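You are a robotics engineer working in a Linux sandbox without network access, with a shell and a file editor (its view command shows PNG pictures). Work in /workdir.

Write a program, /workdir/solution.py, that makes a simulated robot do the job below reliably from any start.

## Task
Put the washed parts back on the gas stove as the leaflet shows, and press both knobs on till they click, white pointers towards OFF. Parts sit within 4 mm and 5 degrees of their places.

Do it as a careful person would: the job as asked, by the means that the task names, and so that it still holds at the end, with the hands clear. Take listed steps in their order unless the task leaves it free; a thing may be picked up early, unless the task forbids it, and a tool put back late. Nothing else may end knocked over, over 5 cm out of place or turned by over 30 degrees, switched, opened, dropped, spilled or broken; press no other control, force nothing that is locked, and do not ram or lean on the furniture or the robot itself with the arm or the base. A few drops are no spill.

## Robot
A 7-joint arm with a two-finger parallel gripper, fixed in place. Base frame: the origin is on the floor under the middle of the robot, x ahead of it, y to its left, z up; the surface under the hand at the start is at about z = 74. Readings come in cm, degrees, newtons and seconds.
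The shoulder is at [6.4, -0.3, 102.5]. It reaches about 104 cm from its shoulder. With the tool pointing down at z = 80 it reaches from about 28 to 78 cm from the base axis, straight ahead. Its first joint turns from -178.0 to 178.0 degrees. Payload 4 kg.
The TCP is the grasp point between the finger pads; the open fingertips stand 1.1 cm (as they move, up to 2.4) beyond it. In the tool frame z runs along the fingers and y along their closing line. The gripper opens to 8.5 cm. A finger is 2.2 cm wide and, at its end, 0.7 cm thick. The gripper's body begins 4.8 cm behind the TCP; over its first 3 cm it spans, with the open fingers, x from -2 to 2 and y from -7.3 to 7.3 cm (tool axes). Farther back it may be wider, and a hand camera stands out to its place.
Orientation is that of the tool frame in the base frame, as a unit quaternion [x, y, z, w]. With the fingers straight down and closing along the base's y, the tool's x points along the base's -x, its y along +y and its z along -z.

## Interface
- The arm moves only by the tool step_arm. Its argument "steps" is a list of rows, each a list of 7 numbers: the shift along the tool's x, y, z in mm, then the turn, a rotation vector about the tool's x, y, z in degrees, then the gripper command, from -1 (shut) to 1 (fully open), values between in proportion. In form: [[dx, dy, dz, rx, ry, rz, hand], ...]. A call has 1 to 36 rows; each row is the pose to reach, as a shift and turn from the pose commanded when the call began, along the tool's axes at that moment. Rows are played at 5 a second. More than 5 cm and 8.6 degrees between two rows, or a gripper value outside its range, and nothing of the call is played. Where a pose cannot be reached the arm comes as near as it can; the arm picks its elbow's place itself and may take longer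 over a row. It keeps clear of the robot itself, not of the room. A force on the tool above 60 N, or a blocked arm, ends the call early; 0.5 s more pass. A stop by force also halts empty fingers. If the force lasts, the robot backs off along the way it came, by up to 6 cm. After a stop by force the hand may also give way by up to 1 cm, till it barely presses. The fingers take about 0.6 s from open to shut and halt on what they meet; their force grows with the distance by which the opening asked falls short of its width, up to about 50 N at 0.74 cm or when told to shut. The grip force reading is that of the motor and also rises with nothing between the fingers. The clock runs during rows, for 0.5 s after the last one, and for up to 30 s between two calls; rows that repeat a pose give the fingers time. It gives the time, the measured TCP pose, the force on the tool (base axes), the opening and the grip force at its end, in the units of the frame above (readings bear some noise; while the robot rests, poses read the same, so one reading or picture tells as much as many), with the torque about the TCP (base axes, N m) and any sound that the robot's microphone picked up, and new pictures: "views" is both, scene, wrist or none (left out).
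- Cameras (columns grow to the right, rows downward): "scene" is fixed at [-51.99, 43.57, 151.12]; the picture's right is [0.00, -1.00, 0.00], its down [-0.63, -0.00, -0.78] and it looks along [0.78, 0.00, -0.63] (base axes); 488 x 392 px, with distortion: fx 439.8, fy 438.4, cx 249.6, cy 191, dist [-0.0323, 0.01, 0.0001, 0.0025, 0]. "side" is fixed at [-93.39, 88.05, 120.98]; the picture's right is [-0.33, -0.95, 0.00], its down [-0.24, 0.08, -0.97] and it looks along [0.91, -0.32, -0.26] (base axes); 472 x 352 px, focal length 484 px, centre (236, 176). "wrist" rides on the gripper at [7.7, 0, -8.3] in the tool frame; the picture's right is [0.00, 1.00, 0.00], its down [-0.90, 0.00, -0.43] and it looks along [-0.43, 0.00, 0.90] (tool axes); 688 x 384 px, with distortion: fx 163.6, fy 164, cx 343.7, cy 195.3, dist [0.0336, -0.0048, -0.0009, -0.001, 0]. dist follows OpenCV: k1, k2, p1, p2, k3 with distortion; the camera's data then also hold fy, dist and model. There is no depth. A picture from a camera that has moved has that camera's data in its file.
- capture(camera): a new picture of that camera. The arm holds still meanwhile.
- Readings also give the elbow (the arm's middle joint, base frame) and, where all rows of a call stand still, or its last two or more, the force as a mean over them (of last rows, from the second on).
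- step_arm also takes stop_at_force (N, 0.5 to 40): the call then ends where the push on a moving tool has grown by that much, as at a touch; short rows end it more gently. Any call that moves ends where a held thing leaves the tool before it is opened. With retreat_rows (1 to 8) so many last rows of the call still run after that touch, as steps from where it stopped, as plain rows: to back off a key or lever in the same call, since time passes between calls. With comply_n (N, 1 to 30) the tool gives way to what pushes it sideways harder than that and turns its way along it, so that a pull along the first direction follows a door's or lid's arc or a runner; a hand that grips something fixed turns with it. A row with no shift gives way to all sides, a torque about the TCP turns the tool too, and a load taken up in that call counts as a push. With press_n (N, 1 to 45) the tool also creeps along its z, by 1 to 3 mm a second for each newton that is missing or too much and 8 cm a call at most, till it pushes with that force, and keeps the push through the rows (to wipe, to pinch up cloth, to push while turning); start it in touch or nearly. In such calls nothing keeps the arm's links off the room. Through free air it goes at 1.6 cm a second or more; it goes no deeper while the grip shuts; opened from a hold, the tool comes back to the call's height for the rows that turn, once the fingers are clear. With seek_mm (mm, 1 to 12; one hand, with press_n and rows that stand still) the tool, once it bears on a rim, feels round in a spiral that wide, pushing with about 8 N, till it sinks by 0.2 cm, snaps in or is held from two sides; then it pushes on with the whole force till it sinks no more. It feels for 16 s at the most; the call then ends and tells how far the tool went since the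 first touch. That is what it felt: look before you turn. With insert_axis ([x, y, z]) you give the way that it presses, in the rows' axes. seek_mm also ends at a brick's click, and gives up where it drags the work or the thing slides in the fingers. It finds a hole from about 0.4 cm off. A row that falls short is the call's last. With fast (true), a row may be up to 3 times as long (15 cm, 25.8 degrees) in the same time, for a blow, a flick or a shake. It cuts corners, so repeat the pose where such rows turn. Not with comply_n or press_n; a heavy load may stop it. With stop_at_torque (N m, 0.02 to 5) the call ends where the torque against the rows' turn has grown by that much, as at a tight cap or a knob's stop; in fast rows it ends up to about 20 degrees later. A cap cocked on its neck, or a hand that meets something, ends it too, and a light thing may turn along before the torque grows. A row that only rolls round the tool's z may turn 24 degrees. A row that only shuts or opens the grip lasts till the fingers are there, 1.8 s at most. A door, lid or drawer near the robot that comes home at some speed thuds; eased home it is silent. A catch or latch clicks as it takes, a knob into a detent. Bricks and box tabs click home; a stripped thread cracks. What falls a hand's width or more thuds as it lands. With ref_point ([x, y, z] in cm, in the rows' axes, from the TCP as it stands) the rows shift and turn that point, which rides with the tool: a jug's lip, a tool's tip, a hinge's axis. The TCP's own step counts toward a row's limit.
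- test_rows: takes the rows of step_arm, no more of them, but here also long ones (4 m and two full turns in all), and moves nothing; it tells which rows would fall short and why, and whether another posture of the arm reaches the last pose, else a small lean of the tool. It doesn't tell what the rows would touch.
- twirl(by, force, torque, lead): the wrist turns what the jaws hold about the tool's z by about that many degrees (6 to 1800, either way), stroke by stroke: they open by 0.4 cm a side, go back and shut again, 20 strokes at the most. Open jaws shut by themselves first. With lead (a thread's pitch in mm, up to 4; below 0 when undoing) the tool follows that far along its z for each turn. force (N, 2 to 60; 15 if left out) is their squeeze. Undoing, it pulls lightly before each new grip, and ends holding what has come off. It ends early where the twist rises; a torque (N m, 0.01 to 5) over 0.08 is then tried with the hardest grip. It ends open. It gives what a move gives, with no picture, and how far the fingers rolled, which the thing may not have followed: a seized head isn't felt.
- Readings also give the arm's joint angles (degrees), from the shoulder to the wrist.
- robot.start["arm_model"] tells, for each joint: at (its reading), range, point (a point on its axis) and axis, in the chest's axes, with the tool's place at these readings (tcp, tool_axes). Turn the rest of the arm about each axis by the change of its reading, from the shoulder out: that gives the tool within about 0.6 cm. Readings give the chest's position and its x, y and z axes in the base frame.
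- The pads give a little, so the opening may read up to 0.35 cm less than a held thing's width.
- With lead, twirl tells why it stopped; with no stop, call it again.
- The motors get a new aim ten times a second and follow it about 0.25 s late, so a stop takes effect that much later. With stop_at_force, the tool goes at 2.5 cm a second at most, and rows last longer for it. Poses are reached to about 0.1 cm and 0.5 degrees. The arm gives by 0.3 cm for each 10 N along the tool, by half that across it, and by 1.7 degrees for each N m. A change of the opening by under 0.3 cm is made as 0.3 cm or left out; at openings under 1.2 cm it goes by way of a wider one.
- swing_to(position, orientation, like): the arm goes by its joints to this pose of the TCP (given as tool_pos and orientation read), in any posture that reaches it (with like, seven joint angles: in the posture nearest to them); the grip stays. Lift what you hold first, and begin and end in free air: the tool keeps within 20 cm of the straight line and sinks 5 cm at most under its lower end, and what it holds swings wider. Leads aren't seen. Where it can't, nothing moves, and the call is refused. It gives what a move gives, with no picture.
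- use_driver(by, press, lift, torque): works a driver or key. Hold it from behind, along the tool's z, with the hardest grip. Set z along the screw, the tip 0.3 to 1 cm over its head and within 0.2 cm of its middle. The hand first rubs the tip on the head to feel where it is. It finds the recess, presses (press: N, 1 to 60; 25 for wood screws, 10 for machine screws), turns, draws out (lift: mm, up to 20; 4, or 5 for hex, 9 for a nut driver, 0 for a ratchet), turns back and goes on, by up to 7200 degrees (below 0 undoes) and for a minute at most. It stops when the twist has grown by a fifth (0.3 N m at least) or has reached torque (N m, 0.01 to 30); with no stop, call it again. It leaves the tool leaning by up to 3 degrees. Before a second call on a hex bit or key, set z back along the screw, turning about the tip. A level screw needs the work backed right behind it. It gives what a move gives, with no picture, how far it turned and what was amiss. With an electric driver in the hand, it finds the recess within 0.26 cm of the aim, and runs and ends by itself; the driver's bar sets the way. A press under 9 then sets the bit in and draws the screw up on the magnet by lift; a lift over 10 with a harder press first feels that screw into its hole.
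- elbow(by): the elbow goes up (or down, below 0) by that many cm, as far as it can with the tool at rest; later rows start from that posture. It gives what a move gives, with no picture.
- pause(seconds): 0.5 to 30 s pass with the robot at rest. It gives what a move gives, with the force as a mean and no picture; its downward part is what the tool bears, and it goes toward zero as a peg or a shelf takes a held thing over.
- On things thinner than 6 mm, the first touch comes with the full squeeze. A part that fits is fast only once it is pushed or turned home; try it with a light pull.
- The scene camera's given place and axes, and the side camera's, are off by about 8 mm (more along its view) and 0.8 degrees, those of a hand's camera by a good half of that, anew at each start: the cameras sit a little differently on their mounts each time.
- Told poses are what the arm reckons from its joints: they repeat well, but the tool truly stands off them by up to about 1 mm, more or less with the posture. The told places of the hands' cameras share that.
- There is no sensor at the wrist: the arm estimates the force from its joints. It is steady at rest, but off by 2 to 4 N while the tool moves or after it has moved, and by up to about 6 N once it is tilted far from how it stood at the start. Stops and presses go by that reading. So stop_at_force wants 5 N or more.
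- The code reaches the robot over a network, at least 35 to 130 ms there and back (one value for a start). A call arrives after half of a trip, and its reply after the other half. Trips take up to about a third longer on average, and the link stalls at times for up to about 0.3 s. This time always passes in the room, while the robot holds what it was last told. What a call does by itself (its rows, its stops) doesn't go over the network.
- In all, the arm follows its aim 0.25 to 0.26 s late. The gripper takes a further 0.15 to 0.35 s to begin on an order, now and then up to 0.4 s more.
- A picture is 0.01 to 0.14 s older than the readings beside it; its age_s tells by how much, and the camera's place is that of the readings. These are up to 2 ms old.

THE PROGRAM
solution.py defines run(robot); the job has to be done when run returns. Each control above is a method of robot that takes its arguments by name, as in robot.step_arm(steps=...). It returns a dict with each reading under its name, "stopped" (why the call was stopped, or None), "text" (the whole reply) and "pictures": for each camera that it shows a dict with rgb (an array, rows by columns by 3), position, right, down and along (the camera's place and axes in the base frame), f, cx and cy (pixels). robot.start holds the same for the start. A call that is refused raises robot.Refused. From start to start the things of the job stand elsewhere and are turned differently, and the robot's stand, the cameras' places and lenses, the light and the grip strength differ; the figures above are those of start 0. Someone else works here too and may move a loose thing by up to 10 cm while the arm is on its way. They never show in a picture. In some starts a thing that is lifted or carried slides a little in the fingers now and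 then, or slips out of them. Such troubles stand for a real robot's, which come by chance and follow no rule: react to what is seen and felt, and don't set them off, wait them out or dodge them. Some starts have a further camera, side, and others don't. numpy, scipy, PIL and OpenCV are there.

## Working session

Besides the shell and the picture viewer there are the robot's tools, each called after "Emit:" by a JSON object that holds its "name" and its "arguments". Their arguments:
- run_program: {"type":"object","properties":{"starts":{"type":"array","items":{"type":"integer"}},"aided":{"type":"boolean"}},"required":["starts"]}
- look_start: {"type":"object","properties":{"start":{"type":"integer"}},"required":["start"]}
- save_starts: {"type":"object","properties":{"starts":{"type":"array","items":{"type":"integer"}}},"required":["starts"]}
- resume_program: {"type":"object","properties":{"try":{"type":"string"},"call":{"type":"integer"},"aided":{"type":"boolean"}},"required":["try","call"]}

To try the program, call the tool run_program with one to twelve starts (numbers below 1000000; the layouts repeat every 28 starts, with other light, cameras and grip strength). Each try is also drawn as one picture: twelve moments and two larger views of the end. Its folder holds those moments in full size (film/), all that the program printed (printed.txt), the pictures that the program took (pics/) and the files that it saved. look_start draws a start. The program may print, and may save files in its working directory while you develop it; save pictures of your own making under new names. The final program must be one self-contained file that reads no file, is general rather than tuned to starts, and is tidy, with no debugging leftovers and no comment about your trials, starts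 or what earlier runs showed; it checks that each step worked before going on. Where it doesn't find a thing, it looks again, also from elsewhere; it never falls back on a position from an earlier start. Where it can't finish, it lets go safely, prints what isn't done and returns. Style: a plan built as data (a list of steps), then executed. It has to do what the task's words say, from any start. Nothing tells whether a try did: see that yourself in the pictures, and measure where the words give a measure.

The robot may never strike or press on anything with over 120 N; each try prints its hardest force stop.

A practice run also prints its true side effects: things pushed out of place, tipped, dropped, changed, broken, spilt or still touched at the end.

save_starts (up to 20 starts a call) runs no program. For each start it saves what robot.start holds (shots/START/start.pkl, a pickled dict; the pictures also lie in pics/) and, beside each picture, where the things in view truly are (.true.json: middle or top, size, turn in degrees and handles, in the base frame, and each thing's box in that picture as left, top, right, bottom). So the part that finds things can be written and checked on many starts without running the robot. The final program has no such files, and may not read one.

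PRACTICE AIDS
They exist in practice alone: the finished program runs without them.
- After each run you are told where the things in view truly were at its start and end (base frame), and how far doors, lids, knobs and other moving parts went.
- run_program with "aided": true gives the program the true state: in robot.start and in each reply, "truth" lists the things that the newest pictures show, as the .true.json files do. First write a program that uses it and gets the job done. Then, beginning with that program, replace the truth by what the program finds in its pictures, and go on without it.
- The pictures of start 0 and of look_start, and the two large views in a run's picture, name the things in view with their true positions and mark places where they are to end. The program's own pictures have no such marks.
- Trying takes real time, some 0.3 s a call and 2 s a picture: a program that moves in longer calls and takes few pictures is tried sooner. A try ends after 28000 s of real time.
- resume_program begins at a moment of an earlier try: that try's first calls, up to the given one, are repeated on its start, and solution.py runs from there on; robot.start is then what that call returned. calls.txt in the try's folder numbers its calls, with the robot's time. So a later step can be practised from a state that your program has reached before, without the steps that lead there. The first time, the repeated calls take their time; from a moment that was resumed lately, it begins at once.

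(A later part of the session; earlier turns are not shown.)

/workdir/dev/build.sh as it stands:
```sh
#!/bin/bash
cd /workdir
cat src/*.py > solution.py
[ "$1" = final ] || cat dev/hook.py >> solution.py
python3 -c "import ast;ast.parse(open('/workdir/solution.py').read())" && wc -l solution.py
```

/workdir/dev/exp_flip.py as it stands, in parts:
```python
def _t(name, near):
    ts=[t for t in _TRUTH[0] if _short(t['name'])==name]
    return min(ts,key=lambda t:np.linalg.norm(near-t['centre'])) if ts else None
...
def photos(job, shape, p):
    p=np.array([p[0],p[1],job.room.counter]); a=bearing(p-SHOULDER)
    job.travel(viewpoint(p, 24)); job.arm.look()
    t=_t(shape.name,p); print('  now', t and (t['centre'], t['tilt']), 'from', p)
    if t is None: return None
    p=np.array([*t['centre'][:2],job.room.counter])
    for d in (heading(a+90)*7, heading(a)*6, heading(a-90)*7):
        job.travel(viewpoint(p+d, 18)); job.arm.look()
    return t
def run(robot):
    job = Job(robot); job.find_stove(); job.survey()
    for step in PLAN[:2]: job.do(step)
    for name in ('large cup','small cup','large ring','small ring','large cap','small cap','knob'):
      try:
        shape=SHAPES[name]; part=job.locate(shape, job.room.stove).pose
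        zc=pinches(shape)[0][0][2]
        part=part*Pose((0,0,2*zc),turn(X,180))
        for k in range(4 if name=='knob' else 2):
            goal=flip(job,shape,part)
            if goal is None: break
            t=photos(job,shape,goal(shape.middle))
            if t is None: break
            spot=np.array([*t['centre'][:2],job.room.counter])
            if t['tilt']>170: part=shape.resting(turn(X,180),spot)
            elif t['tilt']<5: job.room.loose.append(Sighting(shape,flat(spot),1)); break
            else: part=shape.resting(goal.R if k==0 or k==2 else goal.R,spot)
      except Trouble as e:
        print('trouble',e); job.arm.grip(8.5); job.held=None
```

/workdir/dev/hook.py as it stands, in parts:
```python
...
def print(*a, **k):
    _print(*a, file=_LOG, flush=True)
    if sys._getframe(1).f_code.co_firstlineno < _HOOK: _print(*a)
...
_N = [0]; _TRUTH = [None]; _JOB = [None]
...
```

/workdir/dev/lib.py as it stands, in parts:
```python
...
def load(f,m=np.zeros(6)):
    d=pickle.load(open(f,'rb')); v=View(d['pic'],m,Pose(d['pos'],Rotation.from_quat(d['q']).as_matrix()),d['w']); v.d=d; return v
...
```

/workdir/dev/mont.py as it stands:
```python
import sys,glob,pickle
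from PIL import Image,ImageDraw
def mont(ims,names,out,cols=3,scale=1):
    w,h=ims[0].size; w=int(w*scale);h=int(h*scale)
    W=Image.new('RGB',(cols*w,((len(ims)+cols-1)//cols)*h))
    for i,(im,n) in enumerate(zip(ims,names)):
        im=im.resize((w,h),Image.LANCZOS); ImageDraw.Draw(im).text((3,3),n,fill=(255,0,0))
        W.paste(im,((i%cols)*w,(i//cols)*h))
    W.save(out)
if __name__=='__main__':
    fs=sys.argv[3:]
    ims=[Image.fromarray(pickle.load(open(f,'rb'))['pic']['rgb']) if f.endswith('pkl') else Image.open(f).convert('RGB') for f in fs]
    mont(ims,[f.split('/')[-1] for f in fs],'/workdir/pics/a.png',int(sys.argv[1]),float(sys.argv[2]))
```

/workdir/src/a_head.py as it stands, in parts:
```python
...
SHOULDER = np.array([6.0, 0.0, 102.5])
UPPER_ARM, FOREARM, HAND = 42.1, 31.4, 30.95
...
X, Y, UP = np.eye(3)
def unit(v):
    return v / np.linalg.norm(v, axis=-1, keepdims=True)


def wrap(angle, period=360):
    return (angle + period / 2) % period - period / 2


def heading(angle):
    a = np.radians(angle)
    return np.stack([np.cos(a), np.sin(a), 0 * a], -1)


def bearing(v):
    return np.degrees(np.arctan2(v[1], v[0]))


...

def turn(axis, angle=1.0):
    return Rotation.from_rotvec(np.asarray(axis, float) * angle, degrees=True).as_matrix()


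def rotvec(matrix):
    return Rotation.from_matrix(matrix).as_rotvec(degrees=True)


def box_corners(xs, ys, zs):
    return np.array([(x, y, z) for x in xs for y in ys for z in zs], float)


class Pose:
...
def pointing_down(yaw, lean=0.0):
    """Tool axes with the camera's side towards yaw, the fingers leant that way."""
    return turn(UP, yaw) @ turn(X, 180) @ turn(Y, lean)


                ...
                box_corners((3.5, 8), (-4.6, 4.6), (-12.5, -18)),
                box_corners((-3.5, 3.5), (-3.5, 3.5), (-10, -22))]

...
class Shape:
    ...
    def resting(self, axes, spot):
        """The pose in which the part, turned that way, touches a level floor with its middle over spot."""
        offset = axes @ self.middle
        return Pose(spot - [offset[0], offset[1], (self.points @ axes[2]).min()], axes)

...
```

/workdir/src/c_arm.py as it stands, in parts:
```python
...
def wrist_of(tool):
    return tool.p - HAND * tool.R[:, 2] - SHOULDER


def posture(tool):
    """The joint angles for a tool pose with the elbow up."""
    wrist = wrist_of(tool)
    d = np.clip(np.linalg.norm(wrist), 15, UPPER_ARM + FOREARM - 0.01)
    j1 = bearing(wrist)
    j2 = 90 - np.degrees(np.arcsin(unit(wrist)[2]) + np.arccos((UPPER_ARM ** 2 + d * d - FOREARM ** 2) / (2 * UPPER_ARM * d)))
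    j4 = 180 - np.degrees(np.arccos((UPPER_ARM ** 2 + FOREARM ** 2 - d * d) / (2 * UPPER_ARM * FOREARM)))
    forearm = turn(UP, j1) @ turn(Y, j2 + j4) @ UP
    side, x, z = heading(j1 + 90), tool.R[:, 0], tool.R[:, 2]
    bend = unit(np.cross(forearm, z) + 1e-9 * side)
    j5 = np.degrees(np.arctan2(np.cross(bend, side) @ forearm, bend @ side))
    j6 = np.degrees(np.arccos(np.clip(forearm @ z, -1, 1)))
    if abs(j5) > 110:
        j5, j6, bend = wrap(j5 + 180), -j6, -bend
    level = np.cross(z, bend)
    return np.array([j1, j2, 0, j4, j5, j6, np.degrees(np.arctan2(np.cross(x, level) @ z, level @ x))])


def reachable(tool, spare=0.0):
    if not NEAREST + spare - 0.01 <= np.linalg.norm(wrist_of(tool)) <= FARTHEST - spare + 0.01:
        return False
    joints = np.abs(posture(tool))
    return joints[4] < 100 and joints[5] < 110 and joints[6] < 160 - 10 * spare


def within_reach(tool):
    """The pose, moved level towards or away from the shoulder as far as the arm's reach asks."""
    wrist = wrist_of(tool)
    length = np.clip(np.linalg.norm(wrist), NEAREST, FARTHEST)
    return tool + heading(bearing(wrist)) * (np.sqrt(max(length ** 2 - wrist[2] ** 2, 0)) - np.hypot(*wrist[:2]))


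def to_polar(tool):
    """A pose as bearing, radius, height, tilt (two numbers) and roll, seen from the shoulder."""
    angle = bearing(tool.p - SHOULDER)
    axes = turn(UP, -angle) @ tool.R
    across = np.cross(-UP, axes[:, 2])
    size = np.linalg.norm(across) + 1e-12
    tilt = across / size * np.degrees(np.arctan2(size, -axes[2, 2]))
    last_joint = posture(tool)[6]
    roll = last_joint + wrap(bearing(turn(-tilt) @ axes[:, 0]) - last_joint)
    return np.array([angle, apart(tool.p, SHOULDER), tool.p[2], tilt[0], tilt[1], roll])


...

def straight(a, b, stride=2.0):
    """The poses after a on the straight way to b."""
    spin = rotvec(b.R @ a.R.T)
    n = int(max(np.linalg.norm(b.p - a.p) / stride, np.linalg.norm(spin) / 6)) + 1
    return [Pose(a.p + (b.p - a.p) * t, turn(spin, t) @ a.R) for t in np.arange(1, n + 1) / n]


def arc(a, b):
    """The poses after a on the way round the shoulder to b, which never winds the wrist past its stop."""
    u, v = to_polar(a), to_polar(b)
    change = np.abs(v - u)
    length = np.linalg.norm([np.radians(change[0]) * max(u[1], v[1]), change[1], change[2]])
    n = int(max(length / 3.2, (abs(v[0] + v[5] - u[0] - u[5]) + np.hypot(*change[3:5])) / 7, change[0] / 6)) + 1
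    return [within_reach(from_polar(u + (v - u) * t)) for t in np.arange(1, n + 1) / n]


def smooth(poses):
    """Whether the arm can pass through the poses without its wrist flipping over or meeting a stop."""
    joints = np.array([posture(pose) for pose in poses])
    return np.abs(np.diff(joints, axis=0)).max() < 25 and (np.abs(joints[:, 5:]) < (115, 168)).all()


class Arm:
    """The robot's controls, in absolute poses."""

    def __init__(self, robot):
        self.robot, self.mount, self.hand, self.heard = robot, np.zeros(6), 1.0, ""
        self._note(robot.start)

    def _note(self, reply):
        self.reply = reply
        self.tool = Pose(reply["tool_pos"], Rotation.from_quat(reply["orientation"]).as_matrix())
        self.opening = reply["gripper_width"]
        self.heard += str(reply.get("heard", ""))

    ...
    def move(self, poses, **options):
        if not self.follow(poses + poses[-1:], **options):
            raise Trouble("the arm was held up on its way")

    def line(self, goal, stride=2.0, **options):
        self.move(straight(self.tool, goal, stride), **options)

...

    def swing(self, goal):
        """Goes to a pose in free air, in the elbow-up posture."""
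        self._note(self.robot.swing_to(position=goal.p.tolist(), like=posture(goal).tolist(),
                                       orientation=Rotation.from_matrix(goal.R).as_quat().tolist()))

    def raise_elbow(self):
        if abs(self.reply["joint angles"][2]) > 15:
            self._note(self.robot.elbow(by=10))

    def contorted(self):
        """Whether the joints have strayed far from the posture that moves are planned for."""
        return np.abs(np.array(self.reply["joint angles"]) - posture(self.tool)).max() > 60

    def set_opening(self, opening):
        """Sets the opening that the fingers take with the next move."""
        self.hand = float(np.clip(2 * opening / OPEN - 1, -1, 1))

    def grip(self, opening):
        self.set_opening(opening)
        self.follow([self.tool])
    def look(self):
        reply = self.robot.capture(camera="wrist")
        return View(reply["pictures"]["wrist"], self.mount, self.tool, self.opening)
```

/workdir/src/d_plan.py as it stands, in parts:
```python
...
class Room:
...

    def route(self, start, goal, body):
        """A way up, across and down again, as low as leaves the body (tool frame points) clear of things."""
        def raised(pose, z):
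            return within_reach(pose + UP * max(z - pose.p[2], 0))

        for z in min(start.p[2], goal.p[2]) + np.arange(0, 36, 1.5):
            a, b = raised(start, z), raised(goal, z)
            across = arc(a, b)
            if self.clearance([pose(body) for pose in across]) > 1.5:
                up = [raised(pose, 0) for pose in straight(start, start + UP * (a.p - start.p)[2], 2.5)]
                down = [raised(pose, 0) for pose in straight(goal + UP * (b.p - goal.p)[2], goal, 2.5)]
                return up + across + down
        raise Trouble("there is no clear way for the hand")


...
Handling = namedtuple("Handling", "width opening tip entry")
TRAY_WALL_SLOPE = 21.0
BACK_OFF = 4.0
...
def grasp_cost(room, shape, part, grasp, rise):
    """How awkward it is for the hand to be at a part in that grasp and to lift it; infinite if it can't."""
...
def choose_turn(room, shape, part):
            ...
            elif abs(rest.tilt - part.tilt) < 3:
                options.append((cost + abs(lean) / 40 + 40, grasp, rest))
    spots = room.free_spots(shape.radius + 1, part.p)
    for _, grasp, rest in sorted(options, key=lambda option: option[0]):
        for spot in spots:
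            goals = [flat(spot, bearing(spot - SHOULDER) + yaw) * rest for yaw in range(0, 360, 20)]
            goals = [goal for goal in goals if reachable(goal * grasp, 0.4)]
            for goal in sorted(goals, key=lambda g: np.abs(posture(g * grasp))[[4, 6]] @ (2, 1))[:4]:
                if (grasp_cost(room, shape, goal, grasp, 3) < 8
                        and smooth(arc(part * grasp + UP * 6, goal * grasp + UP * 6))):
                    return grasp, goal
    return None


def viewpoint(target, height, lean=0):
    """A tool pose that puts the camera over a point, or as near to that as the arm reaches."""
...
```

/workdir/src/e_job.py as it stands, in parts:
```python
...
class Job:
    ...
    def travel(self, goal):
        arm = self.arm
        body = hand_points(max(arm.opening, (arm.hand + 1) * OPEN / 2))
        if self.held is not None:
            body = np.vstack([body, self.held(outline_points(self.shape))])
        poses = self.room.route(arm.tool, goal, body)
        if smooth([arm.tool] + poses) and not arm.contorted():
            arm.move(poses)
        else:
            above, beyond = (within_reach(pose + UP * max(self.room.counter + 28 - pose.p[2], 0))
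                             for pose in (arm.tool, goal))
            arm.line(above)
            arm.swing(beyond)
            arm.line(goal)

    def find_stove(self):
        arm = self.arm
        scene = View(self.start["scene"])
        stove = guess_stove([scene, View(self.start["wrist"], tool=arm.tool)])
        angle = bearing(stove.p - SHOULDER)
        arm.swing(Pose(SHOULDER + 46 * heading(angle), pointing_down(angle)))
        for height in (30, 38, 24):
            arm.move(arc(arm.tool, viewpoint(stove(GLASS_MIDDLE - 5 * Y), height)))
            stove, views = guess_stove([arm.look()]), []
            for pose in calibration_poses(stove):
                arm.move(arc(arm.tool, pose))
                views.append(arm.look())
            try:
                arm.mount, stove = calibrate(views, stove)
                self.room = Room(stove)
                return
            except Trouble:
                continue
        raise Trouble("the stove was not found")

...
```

```bash
cd /workdir && grep -E "grip|measure_held" runs/010_start4/log.txt | head -6 | cut -c1-200; sed -n '/^turn/,$p' runs/010_start4/log.txt | sed 's/stopped=stopped in row//; s/the force on the tool changed by as much as was ask//' | cut -c1-200
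```

```text
  grip w 0.44 f 37.0 tilt 159
  v23 measure_held large tray score 0.48 moved [ 0.25  0.05 -0.41] [-3.1   0.65 -0.24] | before err [-0.16  0.12 -0.37] tilt 0.0/3 yaw 0.0 | after err [ 0.05 -0.07  0.03] tilt 3.1/3 yaw 0.0
  v24 measure_held large tray score 0.56 moved [ 0.02  0.04 -0.15] [-1.01 -0.52 -0.15] | before err [ 0.06  0.01 -0.04] tilt 0.1/1 yaw 0.0 | after err [0.08 0.04 0.11] tilt 1.2/1 yaw 0.0
  grip w 0.64 f 39.0 tilt 159
  v31 measure_held small tray score 0.46 moved [ 0.09  0.19 -0.57] [-4.34  0.37 -0.99] | before err [ 0.03 -0.05 -0.46] tilt 0.0/5 yaw 0.0 | after err [0.06 0.08 0.14] tilt 4.3/5 yaw 0.0
  v32 measure_held small tray score 0.53 moved [ 0.06  0.02 -0.01] [-0.19  0.27 -0.58] | before err [-0.    0.03  0.13] tilt 0.5/1 yaw 0.0 | after err [0.06 0.01 0.14] tilt 0.5/1 yaw 0.0
turn large cup 180 70 [ 39.  48.   0. 113.  39.  53.  18.] [-72.  79.   0.  56. -48.  99. 146.]
  joints [37.9, 44.8, -4.6, 109.8, 37.0, 61.1, 19.4]
  grip w 5.81 f 39.8 tilt 140
  joints [-81.1, 80.4, -22.7, 56.4, -30.1, 92.0, 136.0]
  follow flip {'stop_at_force': 6}  13:  short [ 0.01 -0.01  0.61] F [3.3, -1.1, 0.6] w 5.81 t 200.4 {}
  release at [ 36.93 -21.63  -5.28] tilt 69.8 yaw 55.0
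  now None from [ 42.46 -34.82  74.01]
turn small cup 180 60 [ 36.  52.   0. 121.  60.  53.   8.] [-72.  80.   0.  55. -48.  99. 146.]
  joints [41.5, 48.0, 2.6, 119.0, 51.1, 55.5, 14.8]
  grip w 4.64 f 39.2 tilt 130
  joints [-82.3, 81.2, -25.0, 56.4, -27.8, 91.3, 135.7]
  follow flip {'stop_at_force': 6}  12:  short [-0.01  0.01  1.02] F [2.4, -1.6, 0.6] w 4.64 t 240.9 {}
  release at [ 36.84 -21.61  -5.75] tilt 60.1 yaw 60.3
  now ([43.1, -35.5, 76.4], 141) from [ 42.46 -34.82  74.01]
turn small cup 60 0 [-33.  50.   0.  85.  19.  54. -97.] [-61.  70.   0.  56. -28.  91. -33.]
  joints [-7.7, 54.0, 46.5, 83.5, -22.2, 60.9, -63.9]
  grip w 4.8 f 39.5 tilt 163
  joints [-54.8, 68.8, 17.1, 56.3, -41.5, 97.3, -26.2]
  follow flip {'stop_at_force': 6}  4: e short [ 0.05 -0.01  2.54] F [2.3, -3.3, 0.0] w 4.69 t 273.3 {}
  release at [ 35.99 -20.94  -5.8 ] tilt 0.8 yaw 75.3
  now ([43.2, -35.9, 76.4], 141) from [ 42.46 -34.82  74.01]
turn large ring 180 65 [-45.  56.   0.  96. -26.  69. -17.] [-72.  79.   0.  56. -48.  99. 146.]
  joints [-37.1, 55.2, 15.9, 92.0, -33.2, 80.3, -9.1]
  grip w 6.69 f 38.8 tilt 135
  joints [-83.7, 81.3, -29.0, 56.9, -24.8, 90.1, 133.2]
  follow flip {'stop_at_force': 6}  14:  short [0.07 0.02 0.46] F [4.3, -0.7, 0.2] w 6.69 t 315.5 {}
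  release at [ 36.65 -21.4   -5.08] tilt 64.8 yaw -120.6
  now ([42.6, -34.9, 76.9], 129) from [ 42.46 -34.82  74.01]
turn large ring 65 15 [-37.  41.   0. 105.  23.  27.  69.] [ -32.   72.    0.   47.   18.   97. -155.]
  joints [-38.5, 36.3, -2.9, 104.1, 22.3, 33.0, 69.6]
  grip w 6.8 f 39.7 tilt 166
  joints [-14.8, 78.1, 57.1, 49.4, -27.9, 99.4, -128.9]
  follow flip {'stop_at_force': 6}  10:  short [ 0.02 -0.04  1.12] F [0.2, 1.3, -3.2] w 6.8 t 353.2 {}
  release at [ 36.06 -20.74  -6.75] tilt 15.1 yaw 14.0
  now None from [ 42.46 -34.82  74.01]
turn small ring 180 65 [ 59.  54.   0. 105.  39.  60.  19.] [-72.  80.   0.  55. -48. 100. 146.]
  joints [54.4, 51.6, -10.5, 101.3, 41.8, 70.0, 16.5]
  grip w 5.57 f 39.5 tilt 135
  joints [-82.2, 80.8, -24.7, 56.2, -27.9, 91.5, 135.6]
  follow flip {'stop_at_force': 6}  5: e short [ 0.03 -0.05  2.01] F [1.1, -2.9, 0.5] w 5.57 t 393.1 {}
  release at [ 36.72 -21.43  -4.08] tilt 65.3 yaw 63.6
  now ([42.0, -35.4, 76.7], 180) from [ 42.46 -34.82  74.01]
turn small ring 180 65 [-61.  72.   0.  52. -26.  94. -32.] [-72.  80.   0.  55. -48. 100. 146.]
  joints [-57.3, 72.5, 16.6, 44.8, -38.9, 104.1, -28.0]
  grip w 5.48 f 39.6 tilt 135
  joints [-83.4, 80.7, -27.6, 55.2, -26.1, 92.4, 133.8]
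  follow flip {'stop_at_force': 6}  4: e short [-0.15 -0.41  3.22] F [3.1, -0.3, -1.7] w 5.39 t 430.5 {}
  release at [ 37.08 -21.62  -2.86] tilt 64.5 yaw -129.4
  now None from [ 42.46 -34.82  74.01]
turn large cap 180 65 [ 49.  71.   0.  52.   8. 101.  10.] [-72.  80.   0.  55. -48. 100. 146.]
  joints [45.9, 73.4, -10.1, 41.6, 15.3, 110.2, 6.3]
  grip w 5.72 f 39.5 tilt 135
  joints [-86.7, 84.3, -37.2, 55.3, -17.3, 89.5, 128.8]
  follow flip {'stop_at_force': 6}  4: e short [-0.12  0.04  2.29] F [2.3, -0.8, -0.1] w 5.72 t 468.7 {}
  release at [ 36.55 -21.53  -3.72] tilt 64.6 yaw 41.1
  now None from [ 42.46 -34.82  74.01]
turn small cap 180 65 [-44.  67.   0.  66. -12.  95. -11.] [-72.  77.   0.  58. -46.  95. 146.]
  joints [-42.5, 68.6, 6.3, 57.4, -15.7, 103.9, -9.1]
  grip w 4.51 f 40.0 tilt 130
  joints [-87.2, 82.2, -39.3, 57.7, -12.9, 85.7, 126.9]
  follow flip {'stop_at_force': 6}  4: e short [0.02 0.   2.4 ] F [2.0, -1.6, 0.0] w 4.51 t 500.2 {}
  release at [ 36.59 -21.39  -4.16] tilt 64.7 yaw -111.1
  now ([42.0, -34.4, 77.0], 160) from [ 42.46 -34.82  74.01]
turn small cap 65 25 [-37.  41.   0. 106.  24.  26.  67.] [-53.  42.   0. 124.  48. -19. -21.]
  joints [-42.5, 36.5, -9.7, 106.1, 31.3, 33.0, 60.7]
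  follow flip {'stop_at_force': 9}  9: e short [0.03 0.14 1.03] F [0.0, -0.3, 1.4] w 5.72 t 525.6 {}
  grip w 4.55 f 39.4 tilt 167
  joints [-78.1, 43.1, -34.9, 123.9, -40.6, -10.7, 75.0]
  follow flip {'stop_at_force': 6}  4: e short [0.08 0.1  2.47] F [0.3, -1.0, 0.8] w 4.55 t 539.4 {}
  release at [ 35.76 -21.21  -5.49] tilt 24.6 yaw -167.4
  now None from [ 42.46 -34.82  74.01]
turn knob 180 95 [ 49.  64.   0. 110.  -7. -59.   1.] [ 41.  62.   0.  59.  -6.  79. -14.]
  joints [47.7, 61.4, -2.4, 117.6, -7.8, -64.1, 2.8]
  grip w 3.28 f 39.5 tilt 115
```

View /workdir/runs/010_start4/film.png

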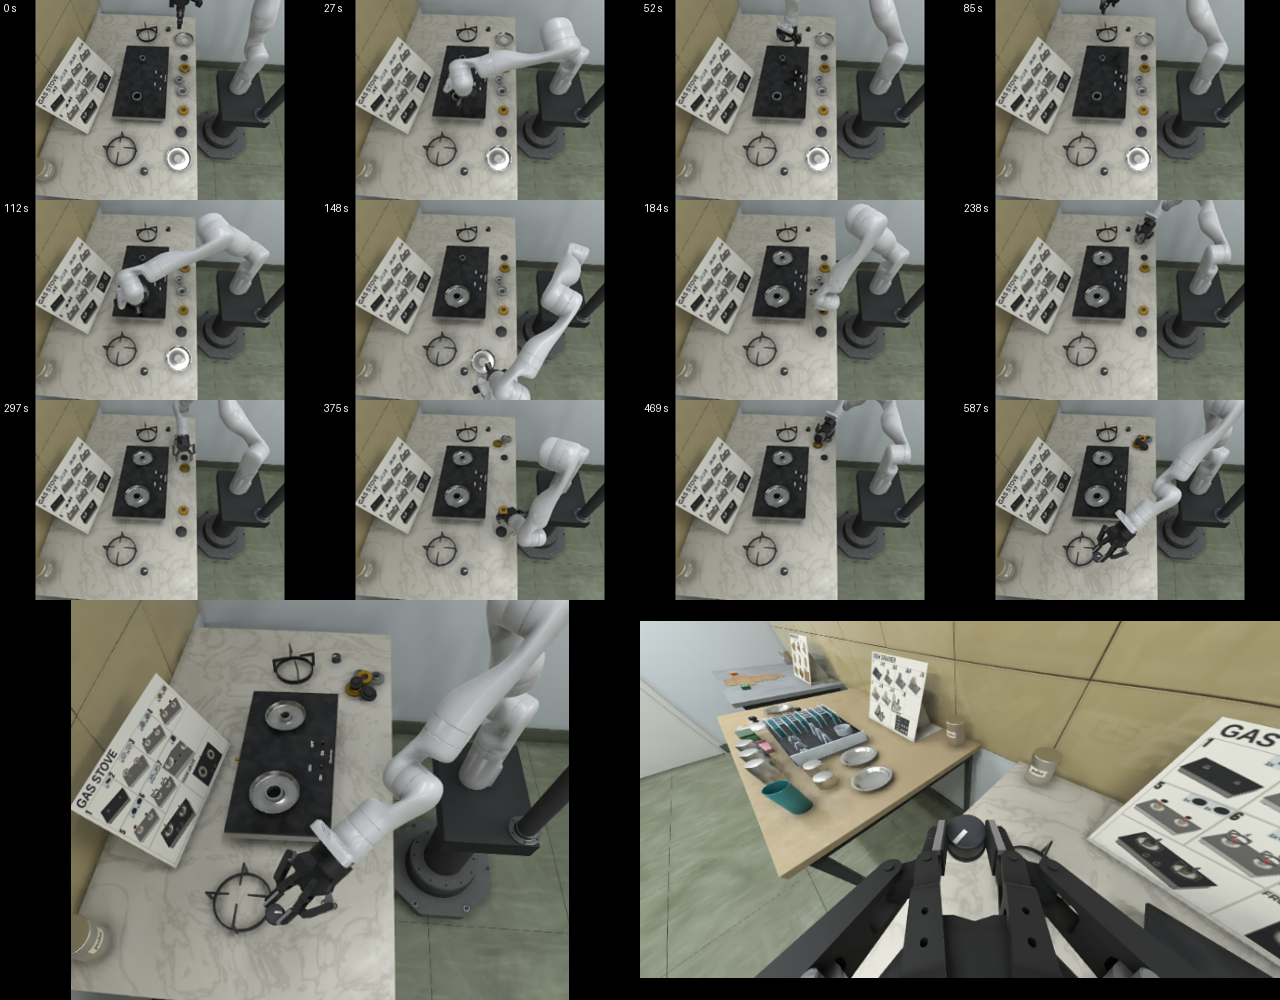

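```bash
cd /workdir && ls runs/010_start4/*.pkl | sed -n '34,42p' | xargs -n1 basename | tr '\n' ' '; python3 dev/mont.py 3 0.75 $(ls runs/010_start4/*.pkl | sed -n '35,40p'); python3 -c "
import pickle,glob
for f in sorted(glob.glob('runs/010_start4/v*.pkl'))[34:40]:
    d=pickle.load(open(f,'rb')); print(f[-16:],[(t['name'],t['centre'],t['tilt']) for t in d['truth'] if 'cup' in t['name']])"
```

```text
v034_inspect.pkl v035_flip.pkl v036_flip.pkl v037_flip.pkl v038_flip.pkl v039_photos.pkl v040_inspect.pkl v041_flip.pkl v042_flip.pkl t4/v035_flip.pkl [('large burner cup', [38.4, 5.1, 75.2], 0), ('small burner cup', [40.4, -2.9, 75.2], 0)]
t4/v036_flip.pkl [('large burner cup', [38.4, 5.2, 77.7], 0), ('small burner cup', [40.4, -2.9, 75.2], 0)]
t4/v037_flip.pkl [('large burner cup', [43.1, -34.1, 78.5], 110), ('small burner cup', [40.4, -2.9, 75.2], 0)]
t4/v038_flip.pkl [('large burner cup', [42.9, -34.1, 77.1], 110), ('small burner cup', [40.4, -2.9, 75.2], 0)]
/v039_photos.pkl []
v040_inspect.pkl []
```

View /workdir/pics/a.png

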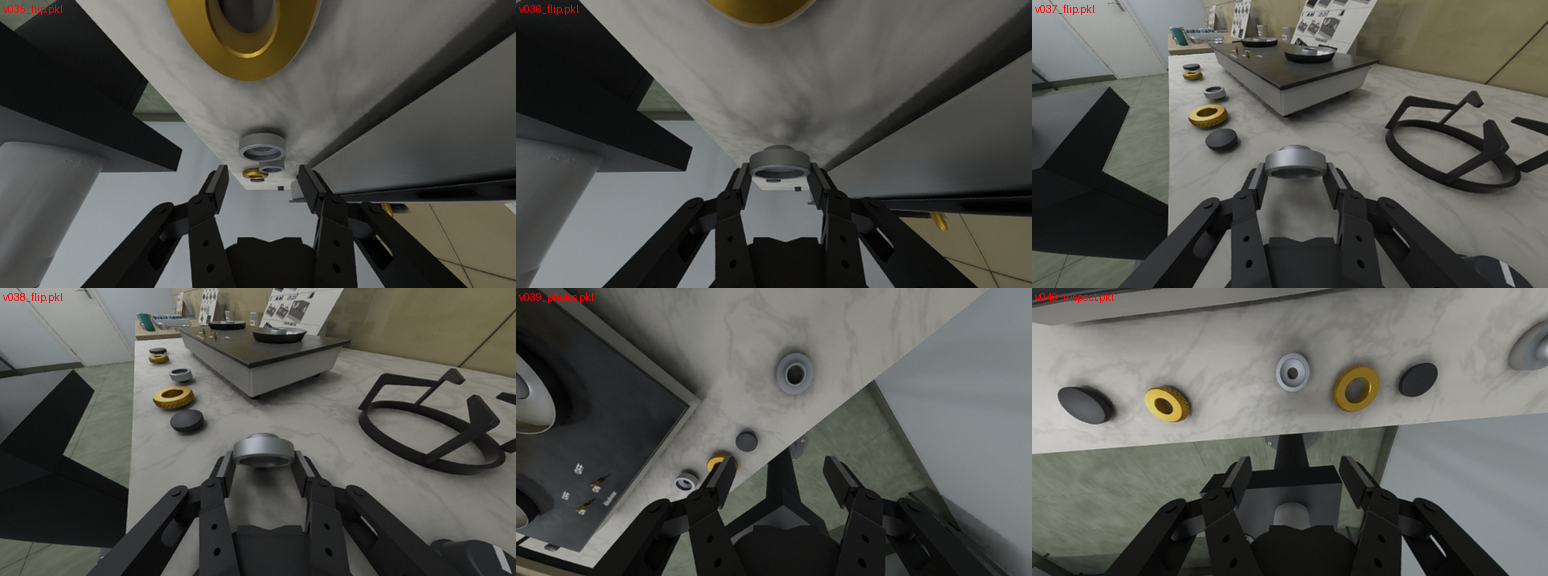

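```bash
cd /workdir && python3 - <<'EOF'
s=open('src/c_arm.py').read()
a=s.index('def posture(tool):'); b=s.index('def reachable(')
s=s[:a]+'''def reach_to(wrist):
    """The shoulder and elbow angles that put the wrist there, elbow up, and the forearm's axes."""
    d = np.clip(np.linalg.norm(wrist), 15, UPPER_ARM + FOREARM - 0.01)
    j1 = bearing(wrist)
    at_shoulder = np.arccos((UPPER_ARM ** 2 + d * d - FOREARM ** 2) / (2 * UPPER_ARM * d))
    j2 = 90 - np.degrees(np.arcsin(unit(wrist)[2]) + at_shoulder)
    j4 = 180 - np.degrees(np.arccos((UPPER_ARM ** 2 + FOREARM ** 2 - d * d) / (2 * UPPER_ARM * FOREARM)))
    return j1, j2, j4, turn(UP, j1) @ turn(Y, j2 + j4)


def posture(tool):
    """The seven joint angles for a tool pose."""
    j1, j2, j4, forearm = reach_to(wrist_of(tool))
    axes = forearm.T @ tool.R
    j5 = -bearing(axes[:, 2])
    j5 = wrap(j5 + 180) if abs(j5) > 110 else j5
    axes = turn(UP, j5) @ axes
    return np.array([j1, j2, 0, j4, j5, bearing(axes[[2, 0], 2]), bearing(axes[1, [1, 0]] * -1) * -1])


'''+s[b:]
a=s.index('def to_polar('); b=s.index('def straight(')
s=s[:a]+s[b:]
a=s.index('def arc(a, b):'); b=s.index('class Arm:')
s=s[:a]+'''def arc(a, b, stride=3.5):
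    """The poses after a on the way round the shoulder to b. The wrist's joints turn evenly, clear of their stops."""
    def numbers(tool):
        j1, j2, _, j4, j5, j6, j7 = posture(tool)
        return np.array([j1, np.hypot(*wrist_of(tool)[:2]), tool.p[2], j5, j2 + j4 + j6, j7])

    def between(t):
        angle, radius, z, j5, pitch, j7 = first + (last - first) * t
        axes = a.R if t < 0.5 else b.R
        for _ in range(4):
            wrist = radius * heading(angle) + UP * (z - HAND * axes[2, 2] - SHOULDER[2])
            _, j2, j4, forearm = reach_to(wrist)
            axes = forearm @ turn(UP, -j5) @ turn(Y, pitch - j2 - j4) @ turn(UP, 180 - j7)
        return within_reach(Pose(SHOULDER + wrist + HAND * axes[:, 2], axes))

    first, last = numbers(a), numbers(b)
    n = int(np.linalg.norm(b.p - a.p) / stride + np.abs(last - first)[3:].max() / 20) + 1
    poses = [a] + [between(t) for t in np.arange(1, n) / n] + [b]
    return [pose for u, v in zip(poses, poses[1:]) for pose in straight(u, v, 1.3 * stride)]


'''+s[b:]
s=s.replace("np.linalg.norm(spin) / 6)","np.linalg.norm(spin) / 7.5)")
a=s.index('    def swing(self'); b=s.index('    def set_opening')
s=s[:a]+'''    def swing(self, goal):
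        """Goes to a pose in free air, in the elbow-up posture."""
        try:
            self._note(self.robot.swing_to(position=goal.p.tolist(), like=posture(goal).tolist(),
                                           orientation=Rotation.from_matrix(goal.R).as_quat().tolist()))
        except self.robot.Refused:
            self.move(arc(self.tool, goal))

    def straighten(self):
        """Brings the joints back to the posture that moves are planned for."""
        if abs(self.reply["joint angles"][2]) > 15:
            self._note(self.robot.elbow(by=10))
        if np.abs(self.reply["joint angles"] - posture(self.tool))[[2, 4]].max() > 60:
            here = self.tool
            self.line(within_reach(here + UP * max(SHOULDER[2] - here.p[2], 0)))
            self.swing(self.tool)
            self.line(here)

'''+s[b:]
open('src/c_arm.py','w').write(s)
s=open('src/a_head.py').read()
s=s.replace("box_corners((-3.5, 3.5), (-3.5, 3.5), (-10, -22))]","box_corners((-3.5, 3.5), (-3.5, 3.5), (-10, -22)),\n                box_corners((-4.5, 4.5), (-4.5, 4.5), (-22, -35))]")
s=s.replace('''def turn(axis, angle=1.0):
    return Rotation.from_rotvec(np.asarray(axis, float) * angle, degrees=True).as_matrix()
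''','''def turn(axis, angle=1.0):
    return cv2.Rodrigues(np.radians(angle) * np.asarray(axis, float))[0]
''')
open('src/a_head.py','w').write(s)
s=open('src/d_plan.py').read()
s=s.replace("TRAY_WALL_SLOPE = 21.0","TRAY_WALL_SLOPE = 17.5")
s=s.replace('''                if (grasp_cost(room, shape, goal, grasp, 3) < 8
                        and smooth(arc(part * grasp + UP * 6, goal * grasp + UP * 6))):
''','''                if grasp_cost(room, shape, goal, grasp, 3) < 8:
''')
s=s.replace("def route(self, start, goal, body):","def route(self, start, goal, body, stride):").replace("across = arc(a, b)","across = arc(a, b, stride)")
open('src/d_plan.py','w').write(s)
s=open('src/e_job.py').read()
a=s.index('        poses = self.room.route'); b=s.index('    def find_stove')
s=s[:a]+"        arm.move(self.room.route(arm.tool, goal, body, 3.5 if self.held is None else 2.0))\n\n"+s[b:]
s=s.replace("raise_elbow","straighten")
open('src/e_job.py','w').write(s)
s=open('dev/exp_flip.py').read()
s=s.replace("    t=_t(shape.name,p);","    _TRUTH[0]=job.arm.robot.capture(camera='scene')['truth']+_TRUTH[0]; t=_t(shape.name,p);")
s=s.replace("    if t is None: return None\n","    if t is None: t=dict(centre=p,tilt=-1)\n    _print('PHOTO',_N[0],shape.name,t,file=_LOG)\n")
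s=s.replace("            if t['tilt']>170:","            if t['tilt']==-1: t['tilt']=[180,0][k] if name!='knob' else [96,180,96,0][k]\n            if t['tilt']>170:")
s=s.replace("            else: part=shape.resting(goal.R if k==0 or k==2 else goal.R,spot)","            else: part=shape.resting(goal.R,spot)")
s=s.replace("        for k in range(4 if","        job.arm.straighten()\n        for k in range(4 if")
s=s.replace("job.travel(viewpoint(p, 24)); job.arm.look()","job.travel(viewpoint(p, 24)); job.arm.straighten(); job.arm.look()")
open('dev/exp_flip.py','w').write(s)
EOF
cat > /tmp/t8.py <<'EOF'
exec(open('/workdir/dev/lib.py').read())
for f in ('runs/007_start0/start.pkl',):
    st=pickle.load(open(f,'rb')); T=Pose(st['tool_pos'],Rotation.from_quat(st['orientation']).as_matrix()); print(posture(T),st['joint angles'])
rng=np.random.default_rng(0); worst=[]
def rnd():
    while 1:
        T=Pose(SHOULDER*[1,1,0]+rng.uniform(30,85)*heading(rng.uniform(-60,60))+UP*rng.uniform(80,95),pointing_down(rng.uniform(0,360),rng.uniform(-50,65)))
        if reachable(T): return T
t=time.time()
for i in range(200):
    a,b=rnd(),rnd(); P=[a]+arc(a,b)
    worst.append([max(np.linalg.norm(u.p-v.p) for u,v in zip(P,P[1:])),max(np.linalg.norm(rotvec(u.R.T@v.R)) for u,v in zip(P,P[1:])),min(p.p[2] for p in P)-min(a.p[2],b.p[2]),len(P),np.linalg.norm(P[1].p-a.p),np.abs([posture(p)[5] for p in P]).max()])
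print(np.max(worst,0),np.min(worst,0),time.time()-t)
a=Pose([40,20,90],pointing_down(50,20)); j=posture(a); F=reach_to(wrist_of(a))[3]; print(j,np.abs(F@turn(UP,-j[4])@turn(Y,j[5])@turn(UP,180-j[6])-a.R).max())
EOF
python3 /tmp/t8.py
```

```text
[ 54.28  16.57   0.    89.12   0.07  74.4  126.05] [52.9, 16.6, -1.6, 89.0, 0.6, 74.5, 125.7]
[  4.51   7.49   0.    73.     4.45 106.88] [ 0.18  0.46 -0.17  6.    0.13 12.61] 1.6174869537353516
[ 23.62  13.54   0.   127.31 -23.13  22.76  46.49] 2.220446049250313e-16
```

```bash
cd /workdir && python3 - <<'EOF'
s=open('src/c_arm.py').read()
s=s.replace("""    return np.array([j1, j2, 0, j4, j5, bearing(axes[[2, 0], 2]), bearing(axes[1, [1, 0]] * -1) * -1])
""","""    j6, j7 = np.degrees(np.arctan2((axes[0, 2], axes[1, 0]), (axes[2, 2], -axes[1, 1])))
    return np.array([j1, j2, 0, j4, j5, j6, j7])
""")
open('src/c_arm.py','w').write(s)
EOF
python3 /tmp/t8.py | head -1; dev/build.sh && cat dev/exp_flip.py >> solution.py
```

```text
[ 54.28  16.57   0.    89.12   0.07  74.4  126.05] [52.9, 16.6, -1.6, 89.0, 0.6, 74.5, 125.7]
1147 solution.py
```

Emit:
{"name": "run_program", "arguments": {"starts": [4], "aided": true}}

```text
start 4: the program ran to its end; ended at 827 s after 501 calls; force stops 0; side effects: none; picture: runs/011_start4/film.png
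truly, at the start (base frame, cm): gas stove middle [61.8, 1.6, 78.8], turned -89.0 degrees; large drip tray middle [38.2, -38.8, 74.8], turned -89.0 degrees; large burner cup middle [38.4, 5.1, 75.2], turned -76.0 degrees; large brass burner ring middle [37.2, -12.6, 74.9], turned -101.0 degrees; large burner cap middle [38.2, 30.0, 74.8], turned 114.0 degrees; large pan support middle [67.2, 42.1, 77.4], turned 91.0 degrees; small drip tray middle [39.1, 43.7, 74.8], turned 166.0 degrees; small burner cup middle [40.4, -2.9, 75.2], turned -95.0 degrees; small brass burner ring middle [37.4, 17.5, 74.9], turned -105.0 degrees; small burner cap middle [37.6, -21.5, 74.8], turned -136.0 degrees; small pan support middle [64.4, -41.7, 77.4], turned 108.0 degrees; stove knob middle [54.9, 50.9, 75.1], turned 91.0 degrees; stove knob middle [49.9, -48.6, 75.1], turned -68.0 degrees
truly, at the end (base frame, cm): gas stove middle [61.8, 1.6, 78.8], turned -89.0 degrees; large drip tray middle [62.4, 15.1, 82.6], turned -13.0 degrees; large burner cup middle [40.4, -36.3, 75.2], turned 58.0 degrees; large brass burner ring middle [47.2, -33.5, 74.9], turned -26.0 degrees; large burner cap middle [38.5, 13.0, 74.8], turned -120.0 degrees; large pan support middle [67.2, 42.1, 77.4], turned 91.0 degrees; small drip tray middle [62.9, -11.8, 82.6], turned 92.0 degrees; small burner cup middle [44.8, 39.4, 75.2], turned -113.0 degrees; small brass burner ring middle [50.8, 38.9, 74.9], turned -80.0 degrees; small burner cap middle [36.5, 33.9, 74.8], turned 82.0 degrees; small pan support middle [64.4, -41.7, 77.4], turned 108.0 degrees; stove knob middle [37.5, 42.6, 75.1], turned 178.0 degrees; stove knob middle [49.9, -48.6, 75.1], turned -68.0 degrees
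```

```bash
cd /workdir && grep -E "grip|measure_held" runs/011_start4/log.txt | head -6 | cut -c1-200; sed -n '/^turn/,$p' runs/011_start4/log.txt | grep -vE "release|  now" | sed 's/stopped=stopped in row//; s/the force on the tool changed by as much as was ask//' | cut -c1-130
```

```text
  grip w 0.55 f 37.9 tilt 163
  v23 measure_held large tray score 0.53 moved [-0.11 -0.02 -0.07] [-0.37  0.01  0.42] | before err [ 0.   -0.11 -0.08] tilt 0.0/0 yaw 0.0 | after err [-0.02  0.   -0.03] tilt 0.4/0 yaw 0.0
  v24 measure_held large tray score 0.55 moved [ 0.02  0.   -0.2 ] [-0.71 -0.2  -0.4 ] | before err [ 0.02 -0.07 -0.03] tilt 0.1/0 yaw 0.0 | after err [0.02 0.   0.17] tilt 0.7/0 yaw 0.0
  grip w 0.55 f 37.8 tilt 163
  v28 measure_held small tray score 0.58 moved [-0.04  0.05 -0.04] [ 0.67 -0.49 -0.28] | before err [-0.05  0.02 -0.02] tilt 0.0/0 yaw 0.0 | after err [-0.   -0.04 -0.  ] tilt 0.8/0 yaw 0.0
  v29 measure_held small tray score 0.59 moved [ 0.13  0.06 -0.15] [-0.37  0.54 -0.47] | before err [-0.07  0.04 -0.09] tilt 0.1/0 yaw 0.0 | after err [ 0.03 -0.08  0.04] tilt 0.7/0 yaw 0.0
turn large cup 180 70 [ 39.  48.   0. 113.  39.  53.  18.] [-72.  79.   0.  56. -48.  99. 146.]
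  joints [37.4, 44.9, -5.2, 109.7, 37.2, 61.4, 19.1]
  grip w 5.81 f 39.5 tilt 140
  joints [-80.4, 79.9, -20.4, 56.7, -32.1, 92.8, 137.3]
  follow flip {'stop_at_force': 6}  14:  short [-0.03  0.01  0.63] F [2.5, -3.2, -0.8] w 5.81 t 193.4 {}
PHOTO 36 large cup {'centre': array([ 42.47, -34.81,  73.99]), 'tilt': -1}
turn large cup 180 65 [-58.  75.   0.  44. -23. 100. -28.] [-72.  79.   0.  56. -48.  99. 146.]
  joints [-54.2, 77.5, 19.7, 33.5, -38.9, 112.3, -25.1]
  follow flip {'stop_at_force': 9}  8: e short [ 0.12 -0.57  0.97] F [2.3, -2.0, 2.2] w 7.04 t 219.2 {}
  grip w 3.52 f 37.8 tilt 135
  joints [-81.9, 81.1, -22.6, 53.5, -29.2, 94.8, 135.6]
PHOTO 44 large cup {'name': 'large burner cup', 'centre': [40.4, -36.3, 75.2], 'size': [6.0, 6.0, 2.4], 'yaw': 58.0, 'tilt': 0, 'f
turn small cup 180 60 [ 36.  52.   0. 121.  60.  53.   8.] [ 65.  70.   0. 127. -38. -83. -11.]
  joints [41.4, 48.1, 2.8, 119.2, 51.3, 55.2, 15.1]
  grip w 4.64 f 39.7 tilt 130
  joints [84.3, 70.2, 24.8, 129.4, -35.2, -66.9, -31.4]
  follow flip {'stop_at_force': 6}  13:  short [-0.01  0.05  0.69] F [1.7, -2.6, 0.5] w 4.64 t 281.4 {}
PHOTO 53 small cup {'name': 'small burner cup', 'centre': [46.0, 38.6, 75.2], 'size': [4.8, 4.8, 2.4], 'yaw': 62.0, 'tilt': 180, '
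turn small cup 180 65 [62. 75.  0. 44. 32. 94. 41.] [ 65.  69.   0. 127. -38. -83. -11.]
  joints [62.1, 76.2, -5.0, 35.0, 35.6, 102.3, 42.4]
  grip w 4.69 f 39.8 tilt 135
  joints [85.8, 70.5, 26.7, 129.3, -34.8, -65.4, -32.7]
  follow flip {'stop_at_force': 6}  14:  short [ 0.02 -0.03  0.65] F [2.4, -2.6, -0.1] w 4.69 t 314.4 {}
PHOTO 61 small cup {'name': 'small burner cup', 'centre': [45.1, 39.6, 75.2], 'size': [4.8, 4.8, 2.4], 'yaw': -110.0, 'tilt': 0, '
turn large ring 180 65 [-45.  56.   0.  96. -26.  69. -17.] [-57.  68.   0. 128.  38. -83.  11.]
  joints [-37.7, 55.2, 14.8, 91.5, -32.4, 80.3, -9.8]
  grip w 6.69 f 39.2 tilt 135
  joints [-83.9, 74.6, -33.2, 128.2, 34.0, -61.1, 39.3]
  follow flip {'stop_at_force': 6}  14:  short [0.04 0.02 0.7 ] F [1.8, -2.5, -2.3] w 6.69 t 358.6 {}
PHOTO 70 large ring {'name': 'large brass burner ring', 'centre': [47.7, -35.0, 74.9], 'size': [6.8, 6.8, 1.8], 'yaw': -147.0, 'ti
turn large ring 180 75 [-26.  68.   0.  54.  24.  84.  38.] [-57.  68.   0. 128.  38. -83.  10.]
  joints [-20.1, 67.4, 12.8, 49.2, 13.4, 88.4, 44.5]
  grip w 6.6 f 39.5 tilt 145
  joints [-83.4, 73.3, -32.4, 128.0, 35.0, -60.2, 37.7]
  follow flip {'stop_at_force': 6}  15:  short [-0.01  0.01  0.5 ] F [0.3, -2.6, -2.4] w 6.6 t 395.2 {}
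PHOTO 78 large ring {'name': 'large brass burner ring', 'centre': [47.2, -33.5, 74.9], 'size': [6.8, 6.8, 1.8], 'yaw': -26.0, 'til
turn small ring 180 70 [ 59.  54.   0. 105.  39.  60.  19.] [ 43.  63.   0. 123.   0. -72.   0.]
  joints [56.1, 51.5, -8.1, 101.4, 40.6, 69.0, 17.4]
  grip w 5.57 f 39.8 tilt 135
  joints [52.9, 61.4, 13.6, 124.4, 2.0, -69.8, -12.6]
  follow flip {'stop_at_force': 6}  13:  short [0.03 0.04 0.7 ] F [3.9, -2.8, -1.0] w 5.57 t 437.7 {}
PHOTO 87 small ring {'name': 'small brass burner ring', 'centre': [49.4, 41.9, 74.9], 'size': [5.6, 5.6, 1.8], 'yaw': 45.0, 'tilt'
turn small ring 180 75 [ 54.  57.   0. 123. -24. -55.  -0.] [58. 75.  0. 47. 41. 91. 47.]
  joints [68.6, 54.0, 15.8, 129.7, -19.7, -52.2, -15.6]
  grip w 5.39 f 40.1 tilt 125
  joints [58.1, 73.3, 1.5, 46.3, 38.9, 91.5, 48.4]
  follow flip {'stop_at_force': 6}  14:  short [ 0.01 -0.01  0.54] F [-2.3, -0.8, -1.9] w 5.39 t 474.3 {}
PHOTO 95 small ring {'name': 'small brass burner ring', 'centre': [50.8, 38.9, 74.9], 'size': [5.6, 5.6, 1.8], 'yaw': -80.0, 'tilt
turn large cap 180 65 [55. 68.  0. 61. 17. 94. 19.] [ -25.   74.    0.  137.  -96.   70. -147.]
  joints [54.6, 68.8, -4.6, 52.0, 20.1, 101.8, 18.3]
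  grip w 5.68 f 40.3 tilt 135
  joints [-4.2, 74.8, 24.5, 139.6, -95.0, 97.2, -149.9]
  follow flip {'stop_at_force': 6}  14:  short [-0.01  0.04  0.68] F [3.3, -0.6, -0.2] w 5.68 t 520.1 {}
PHOTO 104 large cap {'centre': array([38.31, 19.11, 73.99]), 'tilt': -1}
turn large cap 180 65 [52. 58.  0. 89. 27. 73. 20.] [ 86.  74.   0. 137.  96.  70. 147.]
  joints [52.8, 57.1, -2.0, 83.4, 26.2, 80.2, 21.6]
  grip w 0.0 f 32.3 tilt 135
  joints [71.8, 74.0, -17.1, 138.2, 95.4, 89.4, 149.7]
PHOTO 112 large cap {'name': 'large burner cap', 'centre': [38.5, 13.0, 74.8], 'size': [5.8, 5.8, 1.6], 'yaw': -120.0, 'tilt': 180
turn small cap 180 65 [-59.  60.   0.  87. -31.  77. -21.] [  75.   72.    0.   73.   43.   90. -154.]
  joints [-47.6, 61.2, 25.4, 82.7, -44.0, 92.6, -10.0]
  grip w 4.51 f 39.5 tilt 130
  joints [97.1, 78.3, 45.3, 74.9, 6.7, 77.0, -126.4]
  follow flip {'stop_at_force': 6}  12:  short [0.02 0.03 0.78] F [-0.6, -1.2, -2.7] w 4.51 t 617.5 {}
PHOTO 121 small cap {'centre': array([38.05, 31.11, 73.99]), 'tilt': -1}
turn small cap 180 70 [ 53.  72.   0.  52.  12. 100.  14.] [  75.   72.    0.   73.   43.   90. -154.]
  joints [54.2, 73.1, 2.0, 42.2, 11.0, 107.9, 16.6]
  grip w 2.2 f 40.0 tilt 135
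  joints [99.0, 80.0, 49.4, 73.7, 2.3, 78.4, -122.8]
  follow flip {'stop_at_force': 6}  14:  short [-0.02  0.01  0.21] F [-0.9, -2.0, -0.1] w 2.2 t 656.8 {}
PHOTO 129 small cap {'name': 'small burner cap', 'centre': [36.5, 33.9, 74.8], 'size': [4.6, 4.6, 1.6], 'yaw': 82.0, 'tilt': 0, 'f
turn knob 180 95 [ 43.  58.   0. 107.  10. -40.  -3.] [-35.  56.   0.  79.   0.  75.  -0.]
  joints [35.2, 54.6, -10.7, 113.6, 3.3, -41.9, 9.7]
  grip w 3.28 f 40.3 tilt 125
  joints [-24.1, 55.2, 19.8, 79.8, -13.9, 77.9, 12.2]
  follow flip {'stop_at_force': 6}  13:  short [ 0.08 -0.01  0.79] F [1.8, -0.1, -1.6] w 3.28 t 706.6 {}
PHOTO 138 knob {'name': 'stove knob', 'centre': [39.3, -22.8, 75.7], 'size': [3.5, 3.5, 2.2], 'yaw': 60.0, 'tilt': 94, 'foot_top_z
turn knob 95 40 [-26.  37.   0. 119.  28.  23. -35.] [-50.  72.   0.  54. -20. 101. -21.]
  joints [-5.5, 32.5, 26.8, 119.0, -7.9, 27.9, -0.1]
  grip w 3.41 f 39.6 tilt 168
  joints [-42.1, 71.4, 19.6, 54.3, -33.5, 106.2, -12.5]
  follow flip {'stop_at_force': 6}  14:  short [ 0.02 -0.03  0.41] F [1.5, 0.4, -1.3] w 3.41 t 736.6 {}
PHOTO 146 knob {'name': 'stove knob', 'centre': [42.3, -26.7, 75.1], 'size': [3.5, 3.5, 2.2], 'yaw': 34.0, 'tilt': 180, 'foot_top_
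turn knob 180 95 [-43.  60.   0.  70.  -9.  79. -14.] [-67.  63.   0.  86. -40.  77. 156.]
  joints [-36.1, 59.3, 16.1, 64.9, -19.9, 88.0, -6.0]
  grip w 3.43 f 40.0 tilt 150
  joints [-85.7, 67.2, -32.3, 85.5, -14.5, 67.2, 134.4]
  follow flip {'stop_at_force': 6}  13:  short [-0.03 -0.08  0.61] F [2.6, -2.6, 0.6] w 3.43 t 770.9 {}
PHOTO 154 knob {'name': 'stove knob', 'centre': [40.3, -26.5, 75.7], 'size': [3.5, 3.5, 2.2], 'yaw': 152.0, 'tilt': 94, 'foot_top_
turn knob 95 20 [-30.  40.   0. 110.  19.  31.  75.] [ 75.  67.   0. 134. -37. -81. -14.]
  joints [-37.3, 35.7, -11.7, 108.3, 26.7, 39.9, 68.9]
  grip w 3.41 f 39.1 tilt 170
  joints [82.5, 64.7, 9.6, 134.8, -36.3, -74.4, -20.2]
  follow flip {'stop_at_force': 6}  14:  short [ 0.02 -0.    0.66] F [1.4, -2.1, -0.2] w 3.41 t 814.8 {}
PHOTO 162 knob {'name': 'stove knob', 'centre': [37.5, 42.6, 75.1], 'size': [3.5, 3.5, 2.2], 'yaw': 178.0, 'tilt': 0, 'foot_top_z'
```

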